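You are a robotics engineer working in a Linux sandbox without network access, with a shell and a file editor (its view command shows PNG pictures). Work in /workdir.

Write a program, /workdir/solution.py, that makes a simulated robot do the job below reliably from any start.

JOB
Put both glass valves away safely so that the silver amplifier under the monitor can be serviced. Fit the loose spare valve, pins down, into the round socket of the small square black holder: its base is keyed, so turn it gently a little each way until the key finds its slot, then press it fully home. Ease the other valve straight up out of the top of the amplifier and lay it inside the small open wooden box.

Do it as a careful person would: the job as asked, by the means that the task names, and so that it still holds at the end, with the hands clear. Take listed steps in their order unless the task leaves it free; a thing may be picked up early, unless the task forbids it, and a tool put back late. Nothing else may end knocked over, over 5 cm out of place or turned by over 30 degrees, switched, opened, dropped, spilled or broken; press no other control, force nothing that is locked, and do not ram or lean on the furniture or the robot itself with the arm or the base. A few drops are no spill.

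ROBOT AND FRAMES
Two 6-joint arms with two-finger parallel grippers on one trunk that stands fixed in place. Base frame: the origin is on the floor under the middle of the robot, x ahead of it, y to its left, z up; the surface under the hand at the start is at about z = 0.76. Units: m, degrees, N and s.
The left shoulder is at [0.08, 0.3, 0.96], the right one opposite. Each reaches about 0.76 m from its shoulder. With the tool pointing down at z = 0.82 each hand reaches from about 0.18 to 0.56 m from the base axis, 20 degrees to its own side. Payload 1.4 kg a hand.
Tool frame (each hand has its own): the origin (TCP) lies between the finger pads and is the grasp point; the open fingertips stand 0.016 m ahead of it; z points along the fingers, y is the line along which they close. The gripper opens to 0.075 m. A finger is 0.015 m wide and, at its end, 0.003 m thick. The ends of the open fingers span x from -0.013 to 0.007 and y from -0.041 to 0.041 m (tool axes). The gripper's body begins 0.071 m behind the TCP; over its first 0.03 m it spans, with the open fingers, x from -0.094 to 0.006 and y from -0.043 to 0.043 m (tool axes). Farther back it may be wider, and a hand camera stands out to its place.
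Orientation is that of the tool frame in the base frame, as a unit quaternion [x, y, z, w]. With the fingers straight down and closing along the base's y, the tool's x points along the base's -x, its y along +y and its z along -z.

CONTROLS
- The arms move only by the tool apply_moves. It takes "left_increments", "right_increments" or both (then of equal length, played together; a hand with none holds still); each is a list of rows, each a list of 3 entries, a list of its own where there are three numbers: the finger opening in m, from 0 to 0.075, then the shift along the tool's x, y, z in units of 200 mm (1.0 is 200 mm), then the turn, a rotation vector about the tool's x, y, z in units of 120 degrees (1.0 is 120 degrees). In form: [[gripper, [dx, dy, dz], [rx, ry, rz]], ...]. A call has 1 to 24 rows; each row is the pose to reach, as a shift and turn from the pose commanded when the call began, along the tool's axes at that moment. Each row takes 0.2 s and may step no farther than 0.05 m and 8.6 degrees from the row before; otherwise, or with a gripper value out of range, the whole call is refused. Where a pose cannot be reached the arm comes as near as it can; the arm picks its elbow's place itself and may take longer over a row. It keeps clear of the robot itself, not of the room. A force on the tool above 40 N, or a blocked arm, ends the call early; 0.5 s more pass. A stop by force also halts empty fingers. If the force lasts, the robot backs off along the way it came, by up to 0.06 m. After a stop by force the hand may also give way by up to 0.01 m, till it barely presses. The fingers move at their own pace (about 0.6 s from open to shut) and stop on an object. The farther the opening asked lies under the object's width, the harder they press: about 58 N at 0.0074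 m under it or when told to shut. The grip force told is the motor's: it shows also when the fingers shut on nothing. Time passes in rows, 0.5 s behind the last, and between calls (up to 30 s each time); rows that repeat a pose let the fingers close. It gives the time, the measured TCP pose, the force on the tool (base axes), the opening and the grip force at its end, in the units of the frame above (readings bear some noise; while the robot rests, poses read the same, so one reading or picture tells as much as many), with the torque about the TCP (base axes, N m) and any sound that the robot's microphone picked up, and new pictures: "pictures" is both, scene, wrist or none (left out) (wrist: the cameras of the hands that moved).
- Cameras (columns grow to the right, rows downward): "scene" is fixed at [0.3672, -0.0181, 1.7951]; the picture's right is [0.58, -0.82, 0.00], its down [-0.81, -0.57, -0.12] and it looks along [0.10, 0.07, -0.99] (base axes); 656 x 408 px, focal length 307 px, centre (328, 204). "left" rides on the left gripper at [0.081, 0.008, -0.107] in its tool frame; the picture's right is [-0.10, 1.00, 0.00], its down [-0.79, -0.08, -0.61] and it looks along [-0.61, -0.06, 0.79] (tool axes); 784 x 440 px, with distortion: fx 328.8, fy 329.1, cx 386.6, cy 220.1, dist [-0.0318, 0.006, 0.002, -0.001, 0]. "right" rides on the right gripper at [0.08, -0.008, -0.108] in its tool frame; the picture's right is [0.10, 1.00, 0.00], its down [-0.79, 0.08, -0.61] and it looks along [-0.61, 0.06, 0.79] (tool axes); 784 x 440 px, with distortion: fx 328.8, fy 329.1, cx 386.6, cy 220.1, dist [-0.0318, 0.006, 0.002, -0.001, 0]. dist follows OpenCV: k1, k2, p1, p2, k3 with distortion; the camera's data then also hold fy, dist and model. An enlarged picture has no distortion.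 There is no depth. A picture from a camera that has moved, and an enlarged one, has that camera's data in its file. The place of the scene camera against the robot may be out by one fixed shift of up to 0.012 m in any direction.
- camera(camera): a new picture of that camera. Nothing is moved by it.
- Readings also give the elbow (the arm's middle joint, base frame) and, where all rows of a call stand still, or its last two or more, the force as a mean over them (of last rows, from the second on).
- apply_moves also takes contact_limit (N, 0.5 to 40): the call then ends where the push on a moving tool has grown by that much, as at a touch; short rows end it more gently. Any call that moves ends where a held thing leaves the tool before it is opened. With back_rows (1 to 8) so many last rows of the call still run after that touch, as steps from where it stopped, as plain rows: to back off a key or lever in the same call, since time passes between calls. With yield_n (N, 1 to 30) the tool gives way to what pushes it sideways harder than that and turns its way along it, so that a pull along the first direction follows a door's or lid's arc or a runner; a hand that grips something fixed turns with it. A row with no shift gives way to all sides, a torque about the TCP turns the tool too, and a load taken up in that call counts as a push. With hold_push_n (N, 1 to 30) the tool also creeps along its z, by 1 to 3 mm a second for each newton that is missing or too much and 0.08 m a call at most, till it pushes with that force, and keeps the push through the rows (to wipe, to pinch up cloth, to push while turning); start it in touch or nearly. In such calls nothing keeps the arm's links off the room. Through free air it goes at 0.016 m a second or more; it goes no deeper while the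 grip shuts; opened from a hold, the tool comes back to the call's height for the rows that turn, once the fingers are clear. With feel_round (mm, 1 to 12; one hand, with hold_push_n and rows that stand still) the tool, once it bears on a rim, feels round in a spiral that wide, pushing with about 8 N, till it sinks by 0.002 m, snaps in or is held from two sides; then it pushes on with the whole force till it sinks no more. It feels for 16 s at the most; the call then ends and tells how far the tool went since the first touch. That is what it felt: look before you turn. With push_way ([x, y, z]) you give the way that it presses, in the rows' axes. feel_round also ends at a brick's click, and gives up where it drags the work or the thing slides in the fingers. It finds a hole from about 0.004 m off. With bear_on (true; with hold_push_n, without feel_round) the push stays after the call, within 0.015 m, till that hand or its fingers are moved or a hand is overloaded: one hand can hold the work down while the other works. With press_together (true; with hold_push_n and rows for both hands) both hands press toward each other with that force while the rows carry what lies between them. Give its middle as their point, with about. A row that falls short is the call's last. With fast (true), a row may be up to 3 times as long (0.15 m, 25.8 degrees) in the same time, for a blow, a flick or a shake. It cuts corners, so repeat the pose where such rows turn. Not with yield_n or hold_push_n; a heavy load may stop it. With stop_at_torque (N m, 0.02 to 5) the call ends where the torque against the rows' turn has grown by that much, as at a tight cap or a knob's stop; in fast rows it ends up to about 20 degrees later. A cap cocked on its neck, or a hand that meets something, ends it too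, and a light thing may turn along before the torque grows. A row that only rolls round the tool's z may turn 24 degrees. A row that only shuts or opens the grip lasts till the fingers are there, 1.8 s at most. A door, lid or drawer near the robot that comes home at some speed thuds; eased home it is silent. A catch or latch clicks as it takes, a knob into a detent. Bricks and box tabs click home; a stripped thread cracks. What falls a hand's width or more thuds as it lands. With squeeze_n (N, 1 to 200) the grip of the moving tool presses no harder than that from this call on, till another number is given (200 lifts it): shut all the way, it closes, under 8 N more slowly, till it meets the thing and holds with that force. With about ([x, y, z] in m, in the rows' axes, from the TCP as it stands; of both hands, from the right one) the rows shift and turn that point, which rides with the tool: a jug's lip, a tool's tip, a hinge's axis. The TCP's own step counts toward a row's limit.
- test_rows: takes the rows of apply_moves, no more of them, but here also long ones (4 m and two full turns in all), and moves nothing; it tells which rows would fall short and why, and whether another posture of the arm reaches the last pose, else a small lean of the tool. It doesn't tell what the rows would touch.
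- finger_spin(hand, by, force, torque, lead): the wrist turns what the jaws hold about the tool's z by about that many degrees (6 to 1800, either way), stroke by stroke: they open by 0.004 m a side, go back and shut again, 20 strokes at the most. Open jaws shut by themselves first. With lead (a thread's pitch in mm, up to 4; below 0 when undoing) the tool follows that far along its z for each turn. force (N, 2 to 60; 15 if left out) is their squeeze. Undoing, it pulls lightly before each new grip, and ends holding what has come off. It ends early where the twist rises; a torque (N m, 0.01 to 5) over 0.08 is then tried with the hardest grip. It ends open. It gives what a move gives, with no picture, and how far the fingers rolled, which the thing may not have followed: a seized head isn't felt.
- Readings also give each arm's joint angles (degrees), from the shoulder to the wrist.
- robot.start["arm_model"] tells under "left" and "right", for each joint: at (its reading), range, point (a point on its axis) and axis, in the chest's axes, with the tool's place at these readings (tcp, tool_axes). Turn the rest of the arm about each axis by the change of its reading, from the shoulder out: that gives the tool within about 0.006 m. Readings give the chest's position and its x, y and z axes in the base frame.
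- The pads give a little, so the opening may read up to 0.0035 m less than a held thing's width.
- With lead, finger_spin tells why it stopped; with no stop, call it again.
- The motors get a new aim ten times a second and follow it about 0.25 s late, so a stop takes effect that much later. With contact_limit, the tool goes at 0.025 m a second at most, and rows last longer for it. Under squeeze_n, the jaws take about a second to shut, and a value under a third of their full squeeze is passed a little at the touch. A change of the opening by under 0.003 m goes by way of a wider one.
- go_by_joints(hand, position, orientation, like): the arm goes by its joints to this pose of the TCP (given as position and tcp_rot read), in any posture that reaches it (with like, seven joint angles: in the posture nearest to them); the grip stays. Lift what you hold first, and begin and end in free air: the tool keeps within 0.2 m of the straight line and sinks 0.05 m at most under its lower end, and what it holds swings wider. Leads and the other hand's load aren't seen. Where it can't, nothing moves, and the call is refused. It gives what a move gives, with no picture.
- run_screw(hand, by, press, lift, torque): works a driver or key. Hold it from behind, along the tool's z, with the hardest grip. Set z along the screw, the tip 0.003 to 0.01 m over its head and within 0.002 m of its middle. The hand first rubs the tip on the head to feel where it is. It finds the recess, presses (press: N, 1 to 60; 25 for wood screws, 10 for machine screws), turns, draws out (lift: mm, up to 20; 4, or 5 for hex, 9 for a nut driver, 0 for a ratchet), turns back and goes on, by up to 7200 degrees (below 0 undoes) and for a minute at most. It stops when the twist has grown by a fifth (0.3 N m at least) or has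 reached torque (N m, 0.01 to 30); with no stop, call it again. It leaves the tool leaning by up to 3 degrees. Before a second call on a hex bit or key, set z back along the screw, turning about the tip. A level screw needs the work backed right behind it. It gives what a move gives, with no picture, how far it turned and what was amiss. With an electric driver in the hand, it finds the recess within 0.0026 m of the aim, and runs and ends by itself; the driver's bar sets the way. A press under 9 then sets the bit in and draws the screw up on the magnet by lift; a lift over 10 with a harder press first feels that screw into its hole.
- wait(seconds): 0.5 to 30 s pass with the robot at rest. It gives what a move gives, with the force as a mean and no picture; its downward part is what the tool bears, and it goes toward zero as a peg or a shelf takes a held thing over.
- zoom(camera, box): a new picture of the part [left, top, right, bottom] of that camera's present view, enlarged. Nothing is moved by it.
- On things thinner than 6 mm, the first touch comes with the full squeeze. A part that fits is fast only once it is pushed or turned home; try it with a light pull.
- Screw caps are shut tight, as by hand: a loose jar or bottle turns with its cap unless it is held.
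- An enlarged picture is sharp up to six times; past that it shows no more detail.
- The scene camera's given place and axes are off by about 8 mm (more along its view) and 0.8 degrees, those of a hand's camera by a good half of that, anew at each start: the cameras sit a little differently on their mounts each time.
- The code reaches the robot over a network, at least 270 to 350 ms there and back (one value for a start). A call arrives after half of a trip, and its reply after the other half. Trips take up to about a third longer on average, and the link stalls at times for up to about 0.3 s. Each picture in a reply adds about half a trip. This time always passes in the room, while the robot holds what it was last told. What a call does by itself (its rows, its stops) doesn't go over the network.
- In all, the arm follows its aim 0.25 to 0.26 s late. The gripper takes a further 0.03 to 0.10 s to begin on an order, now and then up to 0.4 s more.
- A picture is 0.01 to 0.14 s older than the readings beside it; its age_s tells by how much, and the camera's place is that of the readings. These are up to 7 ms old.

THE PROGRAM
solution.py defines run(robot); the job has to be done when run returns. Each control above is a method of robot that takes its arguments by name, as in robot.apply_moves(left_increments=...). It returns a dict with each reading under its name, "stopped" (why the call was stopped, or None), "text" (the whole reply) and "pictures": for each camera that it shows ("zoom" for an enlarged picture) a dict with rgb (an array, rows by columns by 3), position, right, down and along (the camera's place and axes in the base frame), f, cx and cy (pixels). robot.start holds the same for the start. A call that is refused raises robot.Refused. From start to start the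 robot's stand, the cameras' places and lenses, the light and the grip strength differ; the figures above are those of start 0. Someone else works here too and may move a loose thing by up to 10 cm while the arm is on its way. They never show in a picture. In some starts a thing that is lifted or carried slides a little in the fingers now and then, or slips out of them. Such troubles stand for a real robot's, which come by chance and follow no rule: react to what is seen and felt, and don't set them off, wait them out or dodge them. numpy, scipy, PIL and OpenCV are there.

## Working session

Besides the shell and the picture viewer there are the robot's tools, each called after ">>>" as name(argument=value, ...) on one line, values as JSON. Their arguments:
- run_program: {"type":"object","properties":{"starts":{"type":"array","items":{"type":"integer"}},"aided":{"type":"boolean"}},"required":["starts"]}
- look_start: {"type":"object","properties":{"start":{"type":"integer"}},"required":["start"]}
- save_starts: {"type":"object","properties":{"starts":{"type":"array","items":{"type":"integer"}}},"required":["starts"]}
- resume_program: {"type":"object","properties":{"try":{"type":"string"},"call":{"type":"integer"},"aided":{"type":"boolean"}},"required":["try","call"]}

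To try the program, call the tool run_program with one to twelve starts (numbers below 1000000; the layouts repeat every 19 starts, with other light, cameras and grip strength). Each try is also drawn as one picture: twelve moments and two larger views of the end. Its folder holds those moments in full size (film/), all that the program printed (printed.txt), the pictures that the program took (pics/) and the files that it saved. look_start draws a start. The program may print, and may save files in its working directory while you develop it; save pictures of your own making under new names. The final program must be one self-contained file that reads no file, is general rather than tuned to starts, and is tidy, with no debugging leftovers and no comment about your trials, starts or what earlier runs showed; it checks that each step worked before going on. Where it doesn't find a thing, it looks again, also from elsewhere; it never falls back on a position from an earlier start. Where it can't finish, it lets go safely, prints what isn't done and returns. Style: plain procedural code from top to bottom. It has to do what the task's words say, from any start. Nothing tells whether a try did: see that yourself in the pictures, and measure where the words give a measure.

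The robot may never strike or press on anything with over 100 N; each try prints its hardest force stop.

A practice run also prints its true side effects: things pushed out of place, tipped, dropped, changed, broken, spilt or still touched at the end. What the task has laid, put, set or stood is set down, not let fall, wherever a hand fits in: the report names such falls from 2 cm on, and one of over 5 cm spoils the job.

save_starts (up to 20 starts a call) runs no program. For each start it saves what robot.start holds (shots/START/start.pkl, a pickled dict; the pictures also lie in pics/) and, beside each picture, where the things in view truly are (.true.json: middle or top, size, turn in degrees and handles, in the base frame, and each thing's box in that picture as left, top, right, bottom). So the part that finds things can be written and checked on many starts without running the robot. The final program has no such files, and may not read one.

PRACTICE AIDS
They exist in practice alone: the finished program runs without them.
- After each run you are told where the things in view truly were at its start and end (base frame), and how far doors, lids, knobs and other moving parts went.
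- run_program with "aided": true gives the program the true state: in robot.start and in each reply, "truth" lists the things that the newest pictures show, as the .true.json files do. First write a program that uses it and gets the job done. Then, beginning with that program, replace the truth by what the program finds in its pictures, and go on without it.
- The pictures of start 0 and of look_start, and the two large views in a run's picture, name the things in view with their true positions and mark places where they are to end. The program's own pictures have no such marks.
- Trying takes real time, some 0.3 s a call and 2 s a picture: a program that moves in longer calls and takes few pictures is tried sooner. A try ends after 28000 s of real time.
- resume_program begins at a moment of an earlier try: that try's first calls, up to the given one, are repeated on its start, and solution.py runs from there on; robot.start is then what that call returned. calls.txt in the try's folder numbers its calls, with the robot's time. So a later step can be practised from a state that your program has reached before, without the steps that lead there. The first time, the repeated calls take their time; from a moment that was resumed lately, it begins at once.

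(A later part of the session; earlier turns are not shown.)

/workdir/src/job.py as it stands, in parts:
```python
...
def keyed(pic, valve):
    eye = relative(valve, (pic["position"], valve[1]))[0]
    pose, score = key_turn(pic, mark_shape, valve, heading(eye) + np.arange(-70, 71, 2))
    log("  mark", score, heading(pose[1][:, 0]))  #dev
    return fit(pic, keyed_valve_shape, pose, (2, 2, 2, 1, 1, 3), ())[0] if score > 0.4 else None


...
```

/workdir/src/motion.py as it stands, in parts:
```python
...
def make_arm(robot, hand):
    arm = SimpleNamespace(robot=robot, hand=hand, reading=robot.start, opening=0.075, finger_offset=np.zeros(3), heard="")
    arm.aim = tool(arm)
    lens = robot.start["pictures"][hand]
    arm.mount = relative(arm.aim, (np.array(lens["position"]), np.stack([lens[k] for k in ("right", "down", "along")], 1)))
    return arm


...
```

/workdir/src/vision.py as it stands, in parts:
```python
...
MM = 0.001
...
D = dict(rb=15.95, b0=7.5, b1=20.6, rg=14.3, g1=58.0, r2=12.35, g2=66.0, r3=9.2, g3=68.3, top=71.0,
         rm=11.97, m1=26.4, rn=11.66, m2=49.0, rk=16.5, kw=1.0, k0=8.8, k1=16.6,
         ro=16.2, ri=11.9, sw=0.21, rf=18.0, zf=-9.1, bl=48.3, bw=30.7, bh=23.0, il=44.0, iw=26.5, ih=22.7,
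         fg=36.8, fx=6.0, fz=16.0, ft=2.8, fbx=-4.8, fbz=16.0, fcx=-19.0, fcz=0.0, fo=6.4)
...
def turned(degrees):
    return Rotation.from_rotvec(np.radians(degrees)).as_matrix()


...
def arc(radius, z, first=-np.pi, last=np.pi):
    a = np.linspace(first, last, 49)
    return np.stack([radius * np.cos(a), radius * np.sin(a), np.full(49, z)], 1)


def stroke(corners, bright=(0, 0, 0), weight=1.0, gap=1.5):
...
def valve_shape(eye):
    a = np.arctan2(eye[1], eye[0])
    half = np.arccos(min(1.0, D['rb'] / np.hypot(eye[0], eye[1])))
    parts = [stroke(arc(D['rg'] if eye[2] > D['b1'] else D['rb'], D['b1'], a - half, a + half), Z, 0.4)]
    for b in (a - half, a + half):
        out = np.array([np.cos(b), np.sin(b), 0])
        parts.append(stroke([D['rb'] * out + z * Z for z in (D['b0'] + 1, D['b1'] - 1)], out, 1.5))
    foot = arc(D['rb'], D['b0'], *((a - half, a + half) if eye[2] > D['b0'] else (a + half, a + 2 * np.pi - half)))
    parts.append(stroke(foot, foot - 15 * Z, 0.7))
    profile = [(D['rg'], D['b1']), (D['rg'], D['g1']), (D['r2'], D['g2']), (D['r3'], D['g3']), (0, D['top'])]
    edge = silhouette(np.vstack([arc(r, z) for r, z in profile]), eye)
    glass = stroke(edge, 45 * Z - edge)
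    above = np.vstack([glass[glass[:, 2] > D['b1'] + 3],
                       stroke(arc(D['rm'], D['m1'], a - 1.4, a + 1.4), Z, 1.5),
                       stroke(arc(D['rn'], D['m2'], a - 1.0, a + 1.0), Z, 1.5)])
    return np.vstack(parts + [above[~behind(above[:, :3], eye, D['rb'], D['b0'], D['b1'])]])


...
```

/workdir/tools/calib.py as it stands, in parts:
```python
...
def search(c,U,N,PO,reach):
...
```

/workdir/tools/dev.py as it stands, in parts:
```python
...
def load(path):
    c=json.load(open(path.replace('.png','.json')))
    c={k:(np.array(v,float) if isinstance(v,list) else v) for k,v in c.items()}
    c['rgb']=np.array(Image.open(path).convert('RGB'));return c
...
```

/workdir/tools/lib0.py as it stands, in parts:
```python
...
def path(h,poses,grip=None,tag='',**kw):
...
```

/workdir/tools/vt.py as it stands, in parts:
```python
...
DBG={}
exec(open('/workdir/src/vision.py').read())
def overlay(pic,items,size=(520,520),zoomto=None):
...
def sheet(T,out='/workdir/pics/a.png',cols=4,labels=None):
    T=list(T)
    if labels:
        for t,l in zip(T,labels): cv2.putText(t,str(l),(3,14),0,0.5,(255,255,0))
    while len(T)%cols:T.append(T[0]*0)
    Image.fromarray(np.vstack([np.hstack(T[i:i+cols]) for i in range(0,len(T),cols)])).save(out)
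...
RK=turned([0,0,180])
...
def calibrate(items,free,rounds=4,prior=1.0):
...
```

View /workdir/pics/a.png

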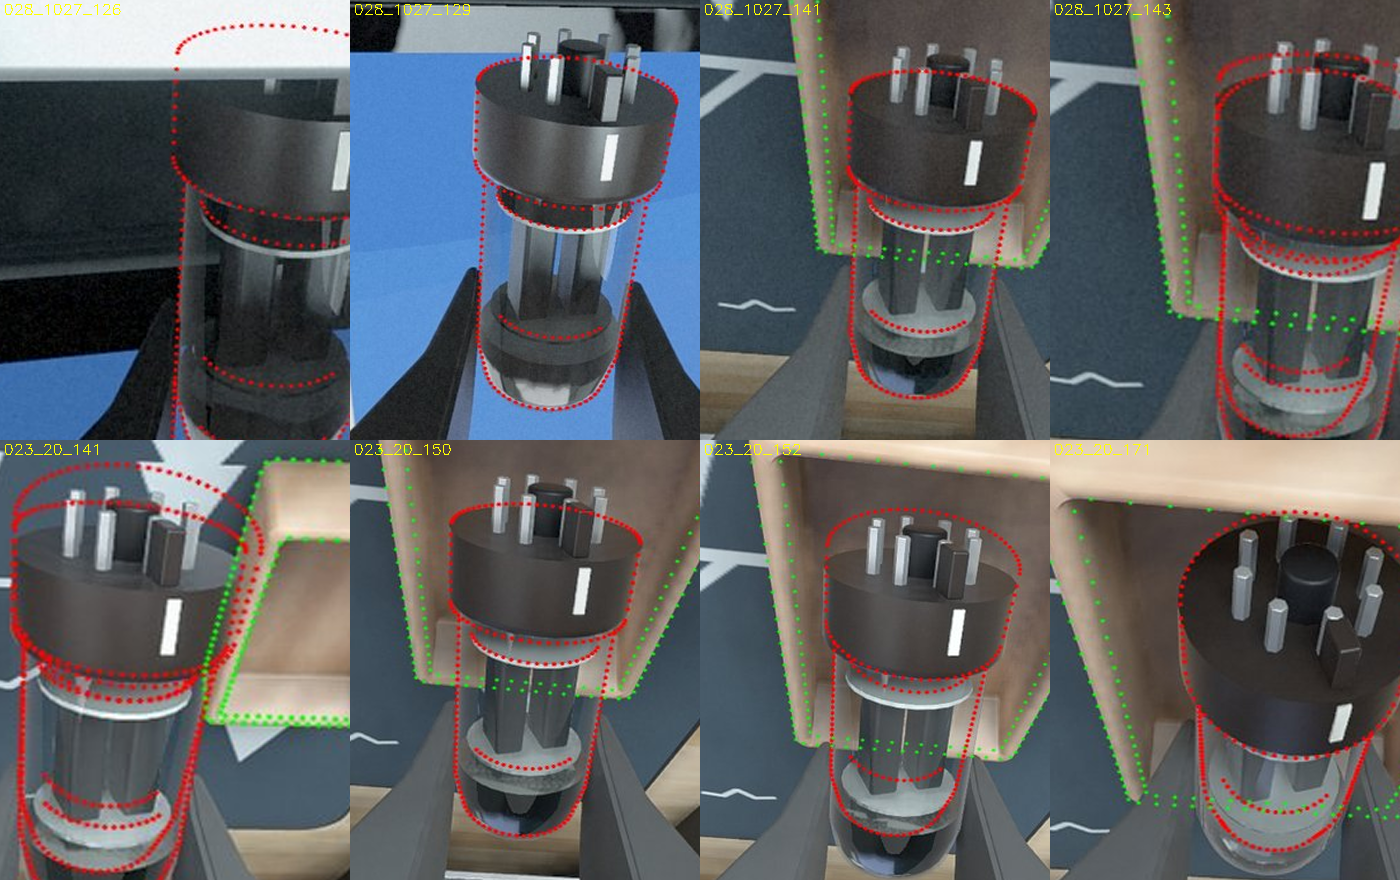

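```bash
cd /workdir; cat > tools/cases.py <<'E'
import sys;sys.path.insert(0,'/workdir/tools')
from vt import *
import re
exec(open('/workdir/src/motion.py').read())
def seen(*a):pass
def log(*a):pass
S0=pickle.load(open('/workdir/shots/0/start.pkl','rb'))
MOUNT=make_arm(SimpleNamespace(start=S0),'right').mount
def cases(run):
    calls=[int(l.split()[0]) for l in open(run+'/calls.txt') if l.split()[-1]=='zoom']
    files=sorted(glob.glob(run+'/pics/*_zoom.png'),key=lambda f:int(os.path.basename(f).split('_')[0]))
    assert len(calls)==len(files),(run,len(calls),len(files))
    F=dict(zip(calls,files));L=open(run+'/log.txt').read().splitlines()
    fo=np.mean([[float(x) for x in re.search(r'\[(.*)\]',l)[1].split()] for l in L if l.startswith('fingers')][-2:],0)*MM
    out={};stage='spare'
    for l in L:
        if l.startswith('close in 125'): stage='amp'
        if l.startswith('rise'): stage='held'
        if l.startswith('tips'): stage='pivot'
        m=re.match(r'\s+seen #(\d+) (\w+)_shape ([\d.]+) p=(\S+) (\S+) (\S+) axis \[(.*)\]',l)
        if m and 'valve' in m[2]:
            out[int(m[1])]=dict(run=run,call=int(m[1]),stage=stage,shape=m[2],score=float(m[3]),file=F[int(m[1])],fo=fo,
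                pose=(np.array([float(m[k]) for k in (4,5,6)]),turned([float(x) for x in m[7].split()])@RK))
    return list(out.values())
def picture(c):
    pic=load(c['file']);R=np.stack([pic[k] for k in('right','down','along')],1)@MOUNT[1].T
    c['tool']=(pic['position']-R@MOUNT[0],R)
    pic['position']=pic['position']-R@c['fo'];return pic
def allcases(pat): return [c for r in sorted(glob.glob('/workdir/runs/'+pat)) for c in cases(r)]
E
cat > /tmp/t.py <<'E'
import sys;sys.path.insert(0,'/workdir/tools')
from cases import *
C=allcases('02[238]_*');print(len(C))
import collections;print(collections.Counter(c['stage'] for c in C))
T=[];Lb=[]
for r,stage,k in (('022_start0','held',3),('022_start12','held',4),('023_start15','held',0),('028_start1022','pivot',5),('023_start8','amp',3),('023_start7','held',5)):
    c=[c for c in C if c['run'].endswith(r) and c['stage']==stage][k];pic=picture(c)
    t=overlay(pic,[(valve_shape,c['pose'])],(460,640));T.append(t);Lb.append('%s %.2f eye %s'%(r,c['score'],np.round((pic['position']-c['pose'][0])@c['pose'][1]/MM)))
sheet(T,cols=3,labels=Lb)
E
python /tmp/t.py; nproc
```

```text
1200
Counter({'spare': 591, 'held': 251, 'pivot': 222, 'amp': 136})
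2
```

View /workdir/pics/a.png

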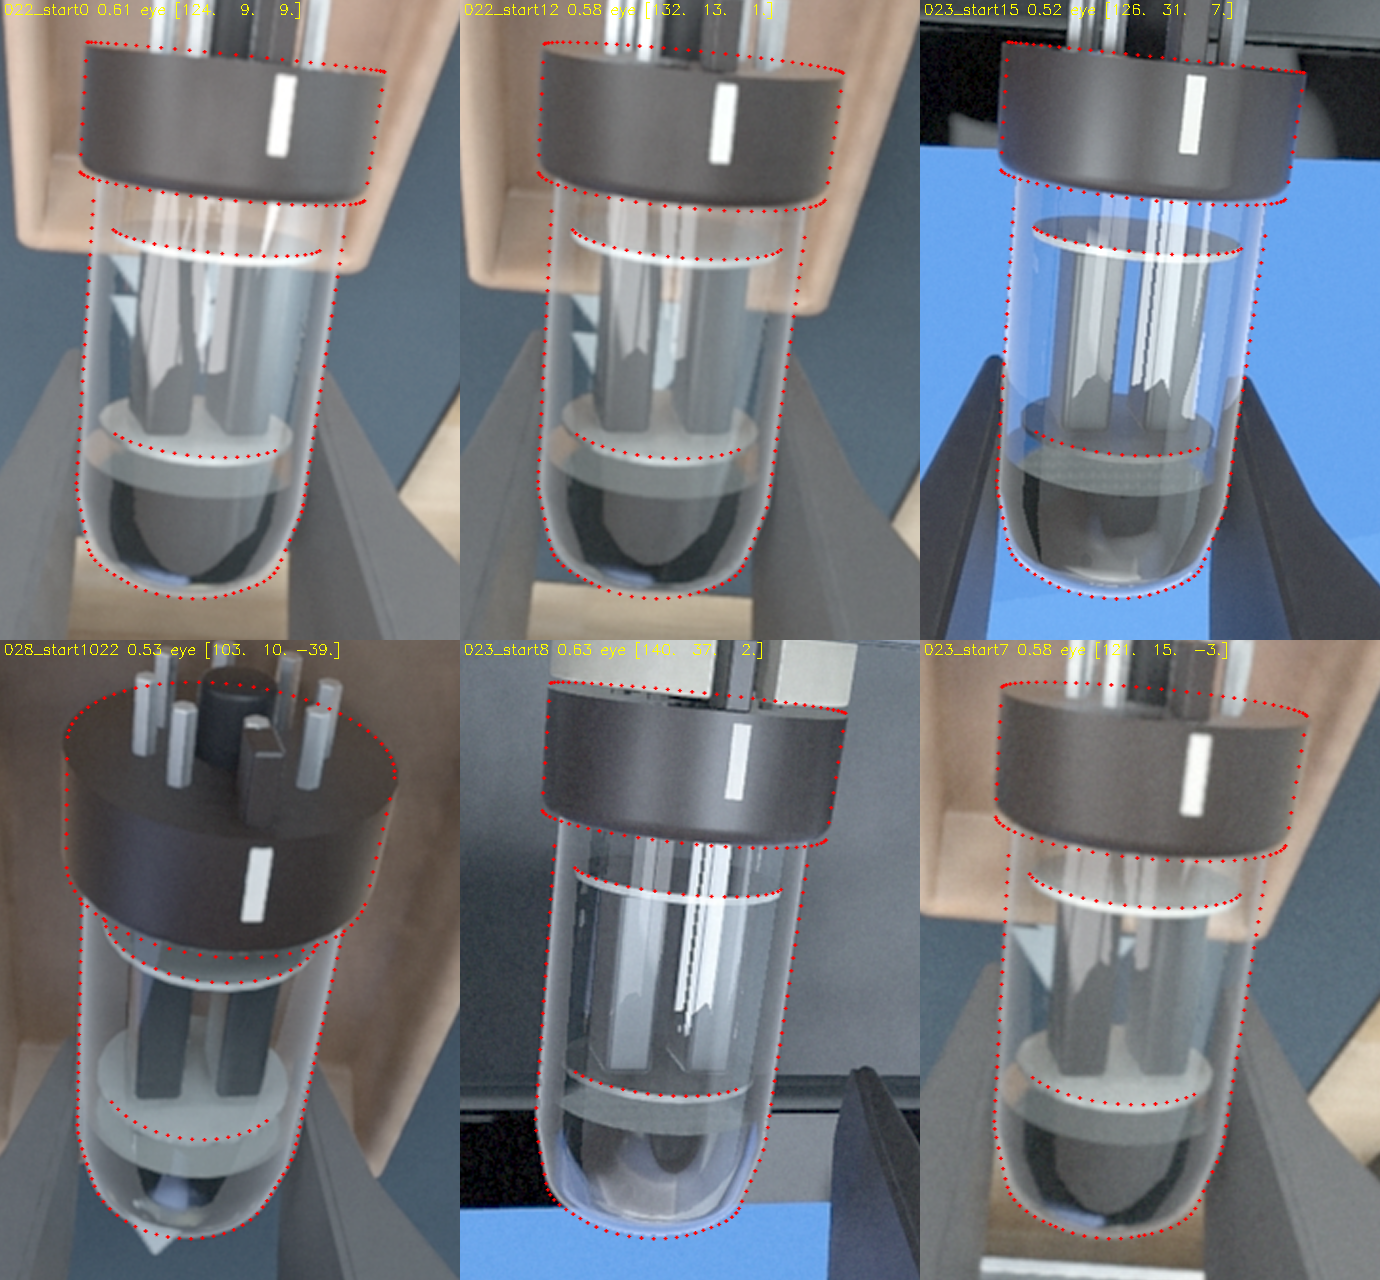

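```bash
cd /workdir; python - <<'E'
s=open('src/vision.py').read()
s=s.replace('''    above = np.vstack([glass[glass[:, 2] > D['b1'] + 3],
                       stroke(arc(D['rm'], D['m1'], a - 1.4, a + 1.4), Z, 1.5),
                       stroke(arc(D['rn'], D['m2'], a - 1.0, a + 1.0), Z, 1.5)])
''','''    if eye[2] > D['m1']:
        rings = [(D['rm'], D['m1'], 1.4, Z, 1.5), (D['rn'], D['m2'], 1.0, Z, 1.5)]
    else:
        rings = [(D['rm'], D['m1'], 1.3, Z, 0.8), (D['rm'], D['m1b'], 1.3, -Z, 1.5), (D['rn'], D['m2'], 1.0, Z, 0.5),
                 (D['rn'], D['m2b'], 1.3, -Z, 0.6), (D['rt'], D['zt'], 1.0, -Z, 1.5)]
    above = np.vstack([glass[glass[:, 2] > D['b1'] + 3]]
                      + [stroke(arc(r, z, a - span, a + span), side, weight) for r, z, span, side, weight in rings])
''')
s=s.replace("rk=16.5,","m1b=27.3, m2b=49.9, rt=13.5, zt=52.5, b0b=7.9, rk=16.5,")
s=s.replace("foot = arc(D['rb'], D['b0'], *((a - half, a + half) if eye[2] > D['b0'] else (a + half, a + 2 * np.pi - half)))",
 "foot = arc(D['rb'], D['b0'], a - half, a + half) if eye[2] > D['b0'] else arc(D['rb'], D['b0b'], a + half, a + 2 * np.pi - half)")
open('src/vision.py','w').write(s)
E
cat > /tmp/t.py <<'E'
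import sys;sys.path.insert(0,'/workdir/tools')
from cases import *
exec(open('/workdir/src/job.py').read())
C=[c for c in allcases('02[238]_*') if c['stage'] in('held','pivot') and c['score']>0.52 and c['shape']=='valve']
import random;random.seed(1);C=random.sample(C,50)
items=[]
for c in C:
    pic=picture(c);p=keyed(pic,c['pose'])
    if p: items.append(dict(pic=pic,shape=keyed_valve_shape,pose=p,slack=(2,2,2,2,2,3)))
print(len(items))
calibrate(items,['m1b','m2b','rt','zt','b0b'],5)
sheet([overlay(i['pic'],[(keyed_valve_shape,i['pose'])],(340,480)) for i in items[:8]],labels=['%.2f'%i['score'] for i in items[:8]])
E
python /tmp/t.py
```

```text
50
0.567 0.5 {'m1b': 27.34, 'm2b': 50.0, 'rt': 13.63, 'zt': 53.3, 'b0b': 8.05}
0.631 0.52 {'m1b': 27.35, 'm2b': 50.02, 'rt': 13.76, 'zt': 53.09, 'b0b': 8.14}
0.628 0.53 {'m1b': 27.35, 'm2b': 50.01, 'rt': 13.75, 'zt': 53.11, 'b0b': 8.21}
0.629 0.53 {'m1b': 27.35, 'm2b': 50.01, 'rt': 13.75, 'zt': 53.1, 'b0b': 8.25}
0.628 0.53 {'m1b': 27.35, 'm2b': 50.01, 'rt': 13.75, 'zt': 53.11, 'b0b': 8.28}
```

View /workdir/pics/a.png

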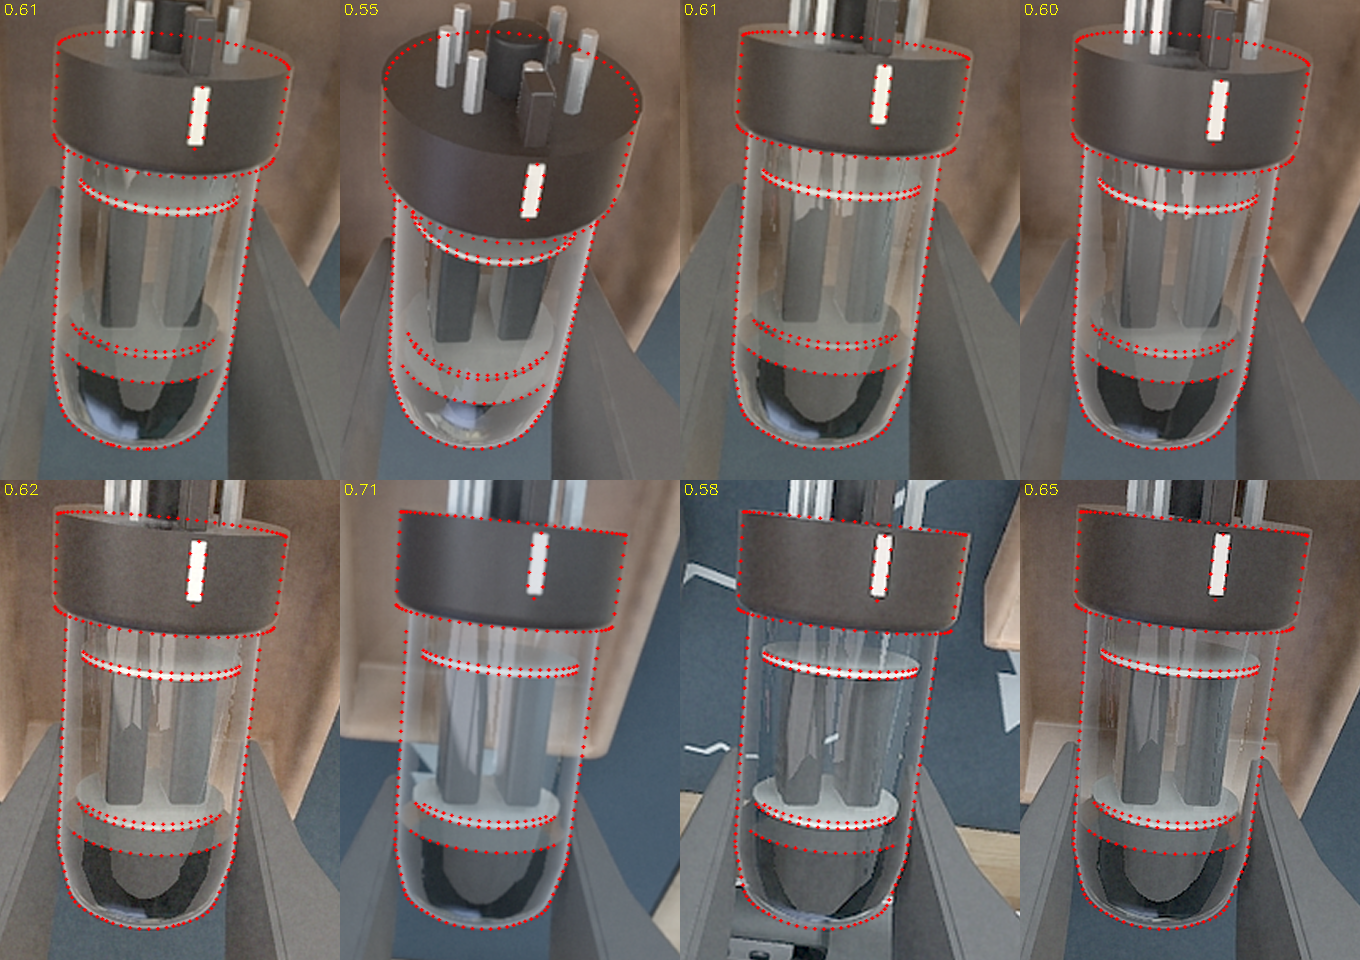

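```bash
cd /workdir && ls && wc -l src/*.py && cat src/vision.py
```

```text
pics
runs
shots
solution.py
src
start0
tools
   45 src/dev.py
  367 src/job.py
  198 src/motion.py
  314 src/vision.py
  924 total
from types import SimpleNamespace

import cv2
import numpy as np
from numpy.lib.stride_tricks import sliding_window_view
from scipy.ndimage import gaussian_filter1d, maximum_filter1d
from scipy.spatial.transform import Rotation

X, Y, Z = np.eye(3)
MM = 0.001
GAMMA=1.0;G0=0.005
AMPLIFIER_FRONT = 72

D = dict(rb=15.95, b0=7.5, b1=20.6, rg=14.3, g1=58.0, r2=12.35, g2=66.0, r3=9.2, g3=68.3, top=71.0,
         rm=11.97, m1=26.4, rn=11.66, m2=49.0, m1b=27.3, m2b=49.9, rt=13.5, zt=52.5, b0b=7.9, rk=16.5, kw=1.0, k0=8.8, k1=16.6,
         ro=16.2, ri=11.9, sw=0.21, rf=18.0, zf=-9.1, bl=48.3, bw=30.7, bh=23.0, il=44.0, iw=26.5, ih=22.7,
         fg=36.8, fx=6.0, fz=16.0, ft=2.8, fbx=-4.8, fbz=16.0, fcx=-19.0, fcz=0.0, fo=6.4)


def unit(v):
    return v / (np.linalg.norm(v, axis=-1, keepdims=True) + 1e-12)


def turned(degrees):
    return Rotation.from_rotvec(np.radians(degrees)).as_matrix()


def turn_of(matrix):
    return np.degrees(Rotation.from_matrix(matrix).as_rotvec())


def compose(a, b):
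    return a[0] + a[1] @ b[0], a[1] @ b[1]


def relative(a, b):
    return (b[0] - a[0]) @ a[1], a[1].T @ b[1]


def shifted(pose, shift):
    return pose[0] + shift, pose[1]


def swung(pose, degrees, centre):
    spin = turned(degrees)
    return centre + (pose[0] - centre) @ spin.T, spin @ pose[1]


def swing(a, b):
    axis = np.cross(a, b)
    return unit(axis) * np.degrees(np.arctan2(np.linalg.norm(axis), a @ b))


def heading(v):
    return np.degrees(np.arctan2(v[1], v[0]))


def wrapped(degrees, period=360):
    return (degrees + period / 2) % period - period / 2


def arc(radius, z, first=-np.pi, last=np.pi):
    a = np.linspace(first, last, 49)
    return np.stack([radius * np.cos(a), radius * np.sin(a), np.full(49, z)], 1)


def stroke(corners, bright=(0, 0, 0), weight=1.0, gap=1.5):
    corners = np.c_[corners, np.broadcast_to(bright, np.shape(corners))].astype(float)
    run = np.r_[0, np.cumsum(np.linalg.norm(np.diff(corners[:, :3], axis=0), axis=1))]
    at = np.linspace(0, run[-1], max(1, round(run[-1] / gap)) + 1)
    ends = np.stack([np.interp(at, run, column) for column in corners.T], 1)
    middle = (ends[1:] + ends[:-1]) / 2
    return np.c_[middle[:, :3], np.diff(ends[:, :3], axis=0), unit(middle[:, 3:]), np.full(len(middle), weight)]


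def silhouette(cloud, eye):
    ahead = unit(cloud.mean(0) - eye)
    across = unit(np.cross(ahead, np.eye(3)[np.argmin(np.abs(ahead))]))
    rays = cloud - eye
    flat = rays @ np.c_[across, np.cross(ahead, across)] / (rays @ ahead)[:, None]
    order = cv2.convexHull(np.float32(flat * 1000), returnPoints=False)[:, 0]
    return cloud[np.r_[order, order[0]]]


def behind(points, eye, radius, low, high):
    sight = points[:, None] + unit(eye - points)[:, None] * np.arange(1, 90, 2.0)[:, None]
    return ((np.hypot(sight[..., 0], sight[..., 1]) < radius) & (sight[..., 2] > low) & (sight[..., 2] < high)).any(1)


def valve_shape(eye):
    a = np.arctan2(eye[1], eye[0])
    half = np.arccos(min(1.0, D['rb'] / np.hypot(eye[0], eye[1])))
    parts = [stroke(arc(D['rg'] if eye[2] > D['b1'] else D['rb'], D['b1'], a - half, a + half), Z, 0.4)]
    for b in (a - half, a + half):
        out = np.array([np.cos(b), np.sin(b), 0])
        parts.append(stroke([D['rb'] * out + z * Z for z in (D['b0'] + 1, D['b1'] - 1)], out, 1.5))
    foot = arc(D['rb'], D['b0'], a - half, a + half) if eye[2] > D['b0'] else arc(D['rb'], D['b0b'], a + half, a + 2 * np.pi - half)
    parts.append(stroke(foot, foot - 15 * Z, 0.7))
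    profile = [(D['rg'], D['b1']), (D['rg'], D['g1']), (D['r2'], D['g2']), (D['r3'], D['g3']), (0, D['top'])]
    edge = silhouette(np.vstack([arc(r, z) for r, z in profile]), eye)
    glass = stroke(edge, 45 * Z - edge)
    if eye[2] > D['m1']:
        rings = [(D['rm'], D['m1'], 1.4, Z, 1.5), (D['rn'], D['m2'], 1.0, Z, 1.5)]
    else:
        rings = [(D['rm'], D['m1'], 1.3, Z, 0.8), (D['rm'], D['m1b'], 1.3, -Z, 1.5), (D['rn'], D['m2'], 1.0, Z, 0.5),
                 (D['rn'], D['m2b'], 1.3, -Z, 0.6), (D['rt'], D['zt'], 1.0, -Z, 1.5)]
    above = np.vstack([glass[glass[:, 2] > D['b1'] + 3]]
                      + [stroke(arc(r, z, a - span, a + span), side, weight) for r, z, span, side, weight in rings])
    return np.vstack(parts + [above[~behind(above[:, :3], eye, D['rb'], D['b0'], D['b1'])]])


def mounted_valve_shape(eye):
    rows = valve_shape(eye)
    share = (AMPLIFIER_FRONT - rows[:, 0]) / np.maximum(eye[0] - rows[:, 0], 90)
    return rows[(rows[:, 2] + share * (eye[2] - rows[:, 2]) > 0) | (rows[:, 2] > 45)]


def mark_shape(eye):
    r, w, low, high = D['rk'], D['kw'], D['k0'], D['k1']
    return np.vstack([stroke([[r, s * w, low + 0.7], [r, s * w, high - 0.7]], -s * Y, 1.5) for s in (-1, 1)]
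                     + [stroke([[r, -w / 2, z], [r, w / 2, z]], side, 3.0) for z, side in ((low, Z), (high, -Z))])


def keyed_valve_shape(eye):
    return np.vstack([valve_shape(eye), mark_shape(eye)])


def socket_shape(eye):
    a = np.arctan2(eye[1], eye[0])
    edge = silhouette(np.vstack([arc(D['ro'], 0), arc(D['rf'], D['zf'])]), eye)
    bore, lip = arc(D['ri'], 0), arc(D['ro'], 0, a - 1.2, a + 1.2)
    return np.vstack([stroke(edge, -5 * Z - edge), stroke(bore, bore, 0.7), stroke(lip, -lip, 0.4)])


def slot_shape(eye):
    c, s = np.cos(D['sw']), np.sin(D['sw'])
    return np.vstack([stroke([[r * c, k * r * s, 0] for r in (D['ri'] + 0.4, D['ro'] - 0.4)], k * Y, gap=0.8) for k in (-1, 1)])


def slotted_socket_shape(eye):
    ring = socket_shape(eye)
    gap = (ring[:, 0] > 0) & (np.abs(ring[:, 1]) < 4) & (ring[:, 2] > -1)
    return np.vstack([ring[~gap], slot_shape(eye)])


def box_shape(eye):
    signs = np.array([[1, 1], [-1, 1], [-1, -1], [1, -1], [1, 1]])
    outer = np.array([[x * D['bl'], y * D['bw'], z] for x, y in signs for z in (1, D['bh'])])
    inner = np.array([[x * D['il'], y * D['iw'], D['ih']] for x, y in signs])
    edge = silhouette(outer, eye)
    return np.vstack([stroke(edge, 12 * Z - edge, gap=4)]
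                     + [stroke(inner[k:k + 2], unit((inner[k] + inner[k + 1]) * [1, 1, 0]), 0.6, 4) for k in range(4)])


def finger_shape(eye):
    g = D['fg']
    sides = [np.array([[D['fcx'], g, D['fcz']], [D['fbx'], g, D['fbz']], [D['fx'], g, D['fz']], [D['fx'], g + D['ft'], D['fz']],
                       [D['fx'], g + D['fo'], D['fz'] - 20]]) * [1, s, 1] for s in (-1, 1)]
    return np.vstack([stroke(side[k:k + 2], weight=w, gap=1.0) for side in sides for k, w in enumerate((0.7, 1.5, 3, 1.5))])


def project(pic, points):
    rays = points - pic["position"]
    flat = np.stack([rays @ pic["right"], rays @ pic["down"]], -1) / np.maximum(rays @ pic["along"], 0.01)[..., None]
    return flat * pic["f"] + [pic["cx"] - 0.5, pic["cy"] - 0.5]


def pixels_per_mm(pic, points):
    return pic["f"] * MM / np.maximum((points - pic["position"]) @ pic["along"], 0.01)


def gradients(pic, shrink=1.0):
    view = dict(pic)
    image = (pic["rgb"].astype(np.float32) / 255) ** GAMMA
    view["clear"] = pic.get("clear", np.ones_like(image[..., 0]))
    if shrink < 1:
        image, view["clear"] = (cv2.resize(a, None, fx=shrink, fy=shrink, interpolation=cv2.INTER_AREA) for a in (image, view["clear"]))
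        view.update({k: pic[k] * shrink for k in ("f", "cx", "cy")})
    image = cv2.GaussianBlur(image, (0, 0), 0.7)
    gx, gy = (cv2.Sobel(image, cv2.CV_32F, *order) / 8 for order in ((1, 0), (0, 1)))
    power = (gx * gx + gy * gy).mean(2)
    near = cv2.dilate(power, np.ones((3, 3), np.uint8))
    view["field"] = np.dstack([gx.mean(2), gy.mean(2), (gx * gx - gy * gy).mean(2), 2 * (gx * gy).mean(2)])
    view["field"] *= view["clear"][..., None]
    view["norm"] = near + G0 ** 2
    view["power"] = power
    return view


def agreement(field, norm, nx, ny, sided):
    match = (field[..., 2] * (nx * nx - ny * ny) + field[..., 3] * 2 * nx * ny) / norm
    wrong_side = sided & (field[..., 0] * nx + field[..., 1] * ny < 0)
    return np.where(wrong_side, 0, np.maximum(match, 0) ** 2)


def sites(view, shape, pose):
    p, R = pose
    rows = shape((view["position"] - p) @ R / MM)
    points = p + rows[:, :3] @ R.T * MM
    at = project(view, points)
    along = project(view, points + rows[:, 3:6] @ R.T * MM * 0.01) - at
    normal = unit(along)[:, ::-1] * [1, -1]
    side = ((project(view, points + rows[:, 6:9] @ R.T * MM * 0.01) - at) * normal).sum(1)
    normal[side < 0] *= -1
    weight = rows[:, 9] * np.linalg.norm(along, axis=1)
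    return points, at, normal, rows[:, 6:9].any(1), weight / weight.sum()


def profiles(view, at, normal, sided, offsets):
    spots = np.float32(at[:, None] + offsets[:, None] * normal[:, None])
    field, power = (cv2.remap(view[k], spots, None, cv2.INTER_LINEAR) for k in ("field", "power"))
    norm = cv2.remap(view["norm"], spots, None, cv2.INTER_LINEAR, borderValue=1.0)
    return agreement(field, norm, normal[:, :1], normal[:, 1:], sided[:, None]), np.sqrt(power)


def fit(pic, shape, pose, slack, reaches=(2.5, 1.0)):
    slack = np.asarray(slack, float) * [MM, MM, MM, 1, 1, 1]
    pivot = sites(pic, shape, pose)[0].mean(0)
    random = np.random.default_rng(0)
    step = np.zeros(6)
    views = {}

    def moved():
        spin = turned(pose[1] @ (step * slack)[3:])
        return pivot + spin @ (pose[0] - pivot) + pose[1] @ (step * slack)[:3], spin @ pose[1]

    for reach in tuple(reaches) + (0, 0, 0):
        full = pixels_per_mm(pic, pivot)
        shrink = min(1.0, (2.0 if reach > 2 else 4.0) / full)
        view = views[shrink] = views.get(shrink) or gradients(pic, shrink)
        scale = full * shrink
        points, at, normal, sided, weight = sites(view, shape, moved())
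        levers = points - pivot - pose[1] @ (step * slack)[:3]
        motions = list(pose[1].T) + [np.cross(axis, levers) * np.pi / 180 for axis in pose[1].T]
        jacobian = np.stack([((project(view, points + m * s * 0.01) - at) * normal).sum(1) * 100
                             for m, s in zip(motions, slack)], 1)
        stiffness = jacobian.T @ (jacobian * weight[:, None])
        rows = np.arange(len(at))
        if reach:
            spread = max(reach * scale, 1.0)
            offsets = np.arange(-round(6 * spread), round(6 * spread) + 1) / 2
            match = profiles(view, at, normal, sided, offsets)[0]
            mean, cover = np.zeros(6), np.linalg.inv(3 * stiffness / spread ** 2 + np.eye(6))
            for blur in (0.6, 0.5, 0.4, 0.3, 0.2, 0.2):
                soft = gaussian_filter1d(maximum_filter1d(match, 1 + 2 * int(blur * spread), axis=1), blur * spread, axis=1)
                trials = mean + random.standard_normal((600, 6)) @ np.linalg.cholesky(cover).T
                columns = np.clip(np.rint((trials @ jacobian.T - offsets[0]) * 2).astype(int), 0, len(offsets) - 1)
                best = trials[np.argsort(0.005 * ((step + trials) ** 2).sum(1) - soft[rows, columns] @ weight)[:40]]
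                mean, cover = best.mean(0), 1.3 * np.cov(best.T) + 1e-9 * np.eye(6)
            step += mean
        else:
            offsets = np.arange(-6, 6.1) * max(0.35, 0.1 * scale)
            match, strength = profiles(view, at, normal, sided, offsets)
            k = np.argmax((match * np.sqrt(strength) * np.exp(-(np.arange(-6, 7) / 5) ** 2))[:, 1:-1], 1) + 1
            k = np.clip(k + np.argmax([strength[rows, k + d] for d in (-1, 0, 1)], 0) - 1, 1, 11)
            left, peak, right = (strength[rows, k + d] for d in (-1, 0, 1))
            miss = offsets[k] + offsets[7] * np.clip((right - left) / np.maximum(4 * peak - 2 * left - 2 * right, 1e-9), -1, 1)
            trust = 20 * weight * match[rows, k] / (1 + (miss / (2 * offsets[7])) ** 2) / (2 * offsets[7]) ** 2
            step += np.linalg.solve(jacobian.T @ (jacobian * trust[:, None]) + np.eye(6), jacobian.T @ (trust * miss) - step)
            DBG.update(jac=jacobian,view=view, points=points, at=at, normal=normal, miss=miss, trust=trust, match=match[rows, k], scale=scale)  #dev
    in_view = cv2.remap(view["clear"], np.float32(at[None]), None, cv2.INTER_NEAREST)[0] @ weight
    return moved(), float(match[:, 4:9].max(1) @ weight / max(in_view, 0.5 + in_view / 3))


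def find(pic, shape, poses, reach, slack, tries=5, grain=1.0):
    height, width = pic["rgb"].shape[:2]
    places = np.array([p for p, R in poses])
    scales = pixels_per_mm(pic, places)
    inside = (np.abs(project(pic, places) - [width / 2, height / 2]) < [width / 2, height / 2] + (reach + 30) * scales[:, None]).all(1)
    inside &= scales < pic["f"] * MM / 0.06
    if not inside.any():
        return [(poses[0], 0.0)]
    view = gradients(pic, min(1.0, 1 / grain / np.median(scales[inside])))
    half = int(np.ceil(reach * np.median(pixels_per_mm(view, places[inside]))))
    angles = np.arange(16) * np.pi / 8
    maps = [agreement(view["field"], view["norm"], np.cos(a), np.sin(a), True) for a in angles]
    maps = np.array([cv2.GaussianBlur(cv2.dilate(np.float32(m), np.ones((3, 3), np.uint8)), (0, 0), 0.8) for m in maps])
    either = np.maximum(maps[:8], maps[8:])
    maps = np.concatenate([maps - maps.mean(0), either - either.mean(0)])
    windows = sliding_window_view(np.pad(maps, ((0, 0), (2 * half + 1,) * 2, (2 * half + 1,) * 2)), (2 * half + 1,) * 2, (1, 2))
    found = []
    for k in np.flatnonzero(inside):
        p, R = poses[k]
        _, at, normal, sided, weight = sites(view, shape, poses[k])
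        way = np.rint(np.arctan2(normal[:, 1], normal[:, 0]) * 8 / np.pi).astype(int)
        u, v = np.clip(np.rint(at).astype(int) + half + 1, 0, np.array(windows.shape[2:0:-1]) - 1).T
        score = np.tensordot(np.float32(weight), windows[np.where(sided, way % 16, 16 + way % 8), v, u], 1)
        row, column = np.unravel_index(score.argmax(), score.shape)
        middle = sites(view, shape, poses[k])[0].mean(0)
        shift = ((column - half) * view["right"] + (row - half) * view["down"]) / pixels_per_mm(view, middle) * MM
        found.append((score.max(), p + shift, R))
    picked = []
    for score, p, R in sorted(found, key=lambda f: -f[0]):
        if len(picked) < tries and all(np.linalg.norm(p - q) > 0.008 or np.abs(R - Q).max() > 0.1 for q, Q in picked):
            picked.append((p, R))
    return sorted((fit(pic, shape, pose, slack) for pose in picked), key=lambda result: -result[1])


def key_turn(pic, shape, pose, angles):
    view = gradients(pic, min(1.0, 4.0 / pixels_per_mm(pic, pose[0])))
    poses = [(pose[0], pose[1] @ turned(a * Z)) for a in angles]
    scores = []
    for trial in poses:
        _, at, normal, sided, weight = sites(view, shape, trial)
        match, strength = profiles(view, at, normal, sided, np.arange(-2.0, 2.1))
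        scores.append((match * strength / (strength + 0.02)).max(1) @ weight)
    return poses[int(np.argmax(scores))], max(scores)


def covered(pic, clouds):
    clear = np.ones(pic["rgb"].shape[:2], np.float32)
    for cloud in clouds:
        cv2.fillConvexPoly(clear, cv2.convexHull(np.int32(np.rint(project(pic, cloud)))), 0)
    return dict(pic, clear=clear)
```

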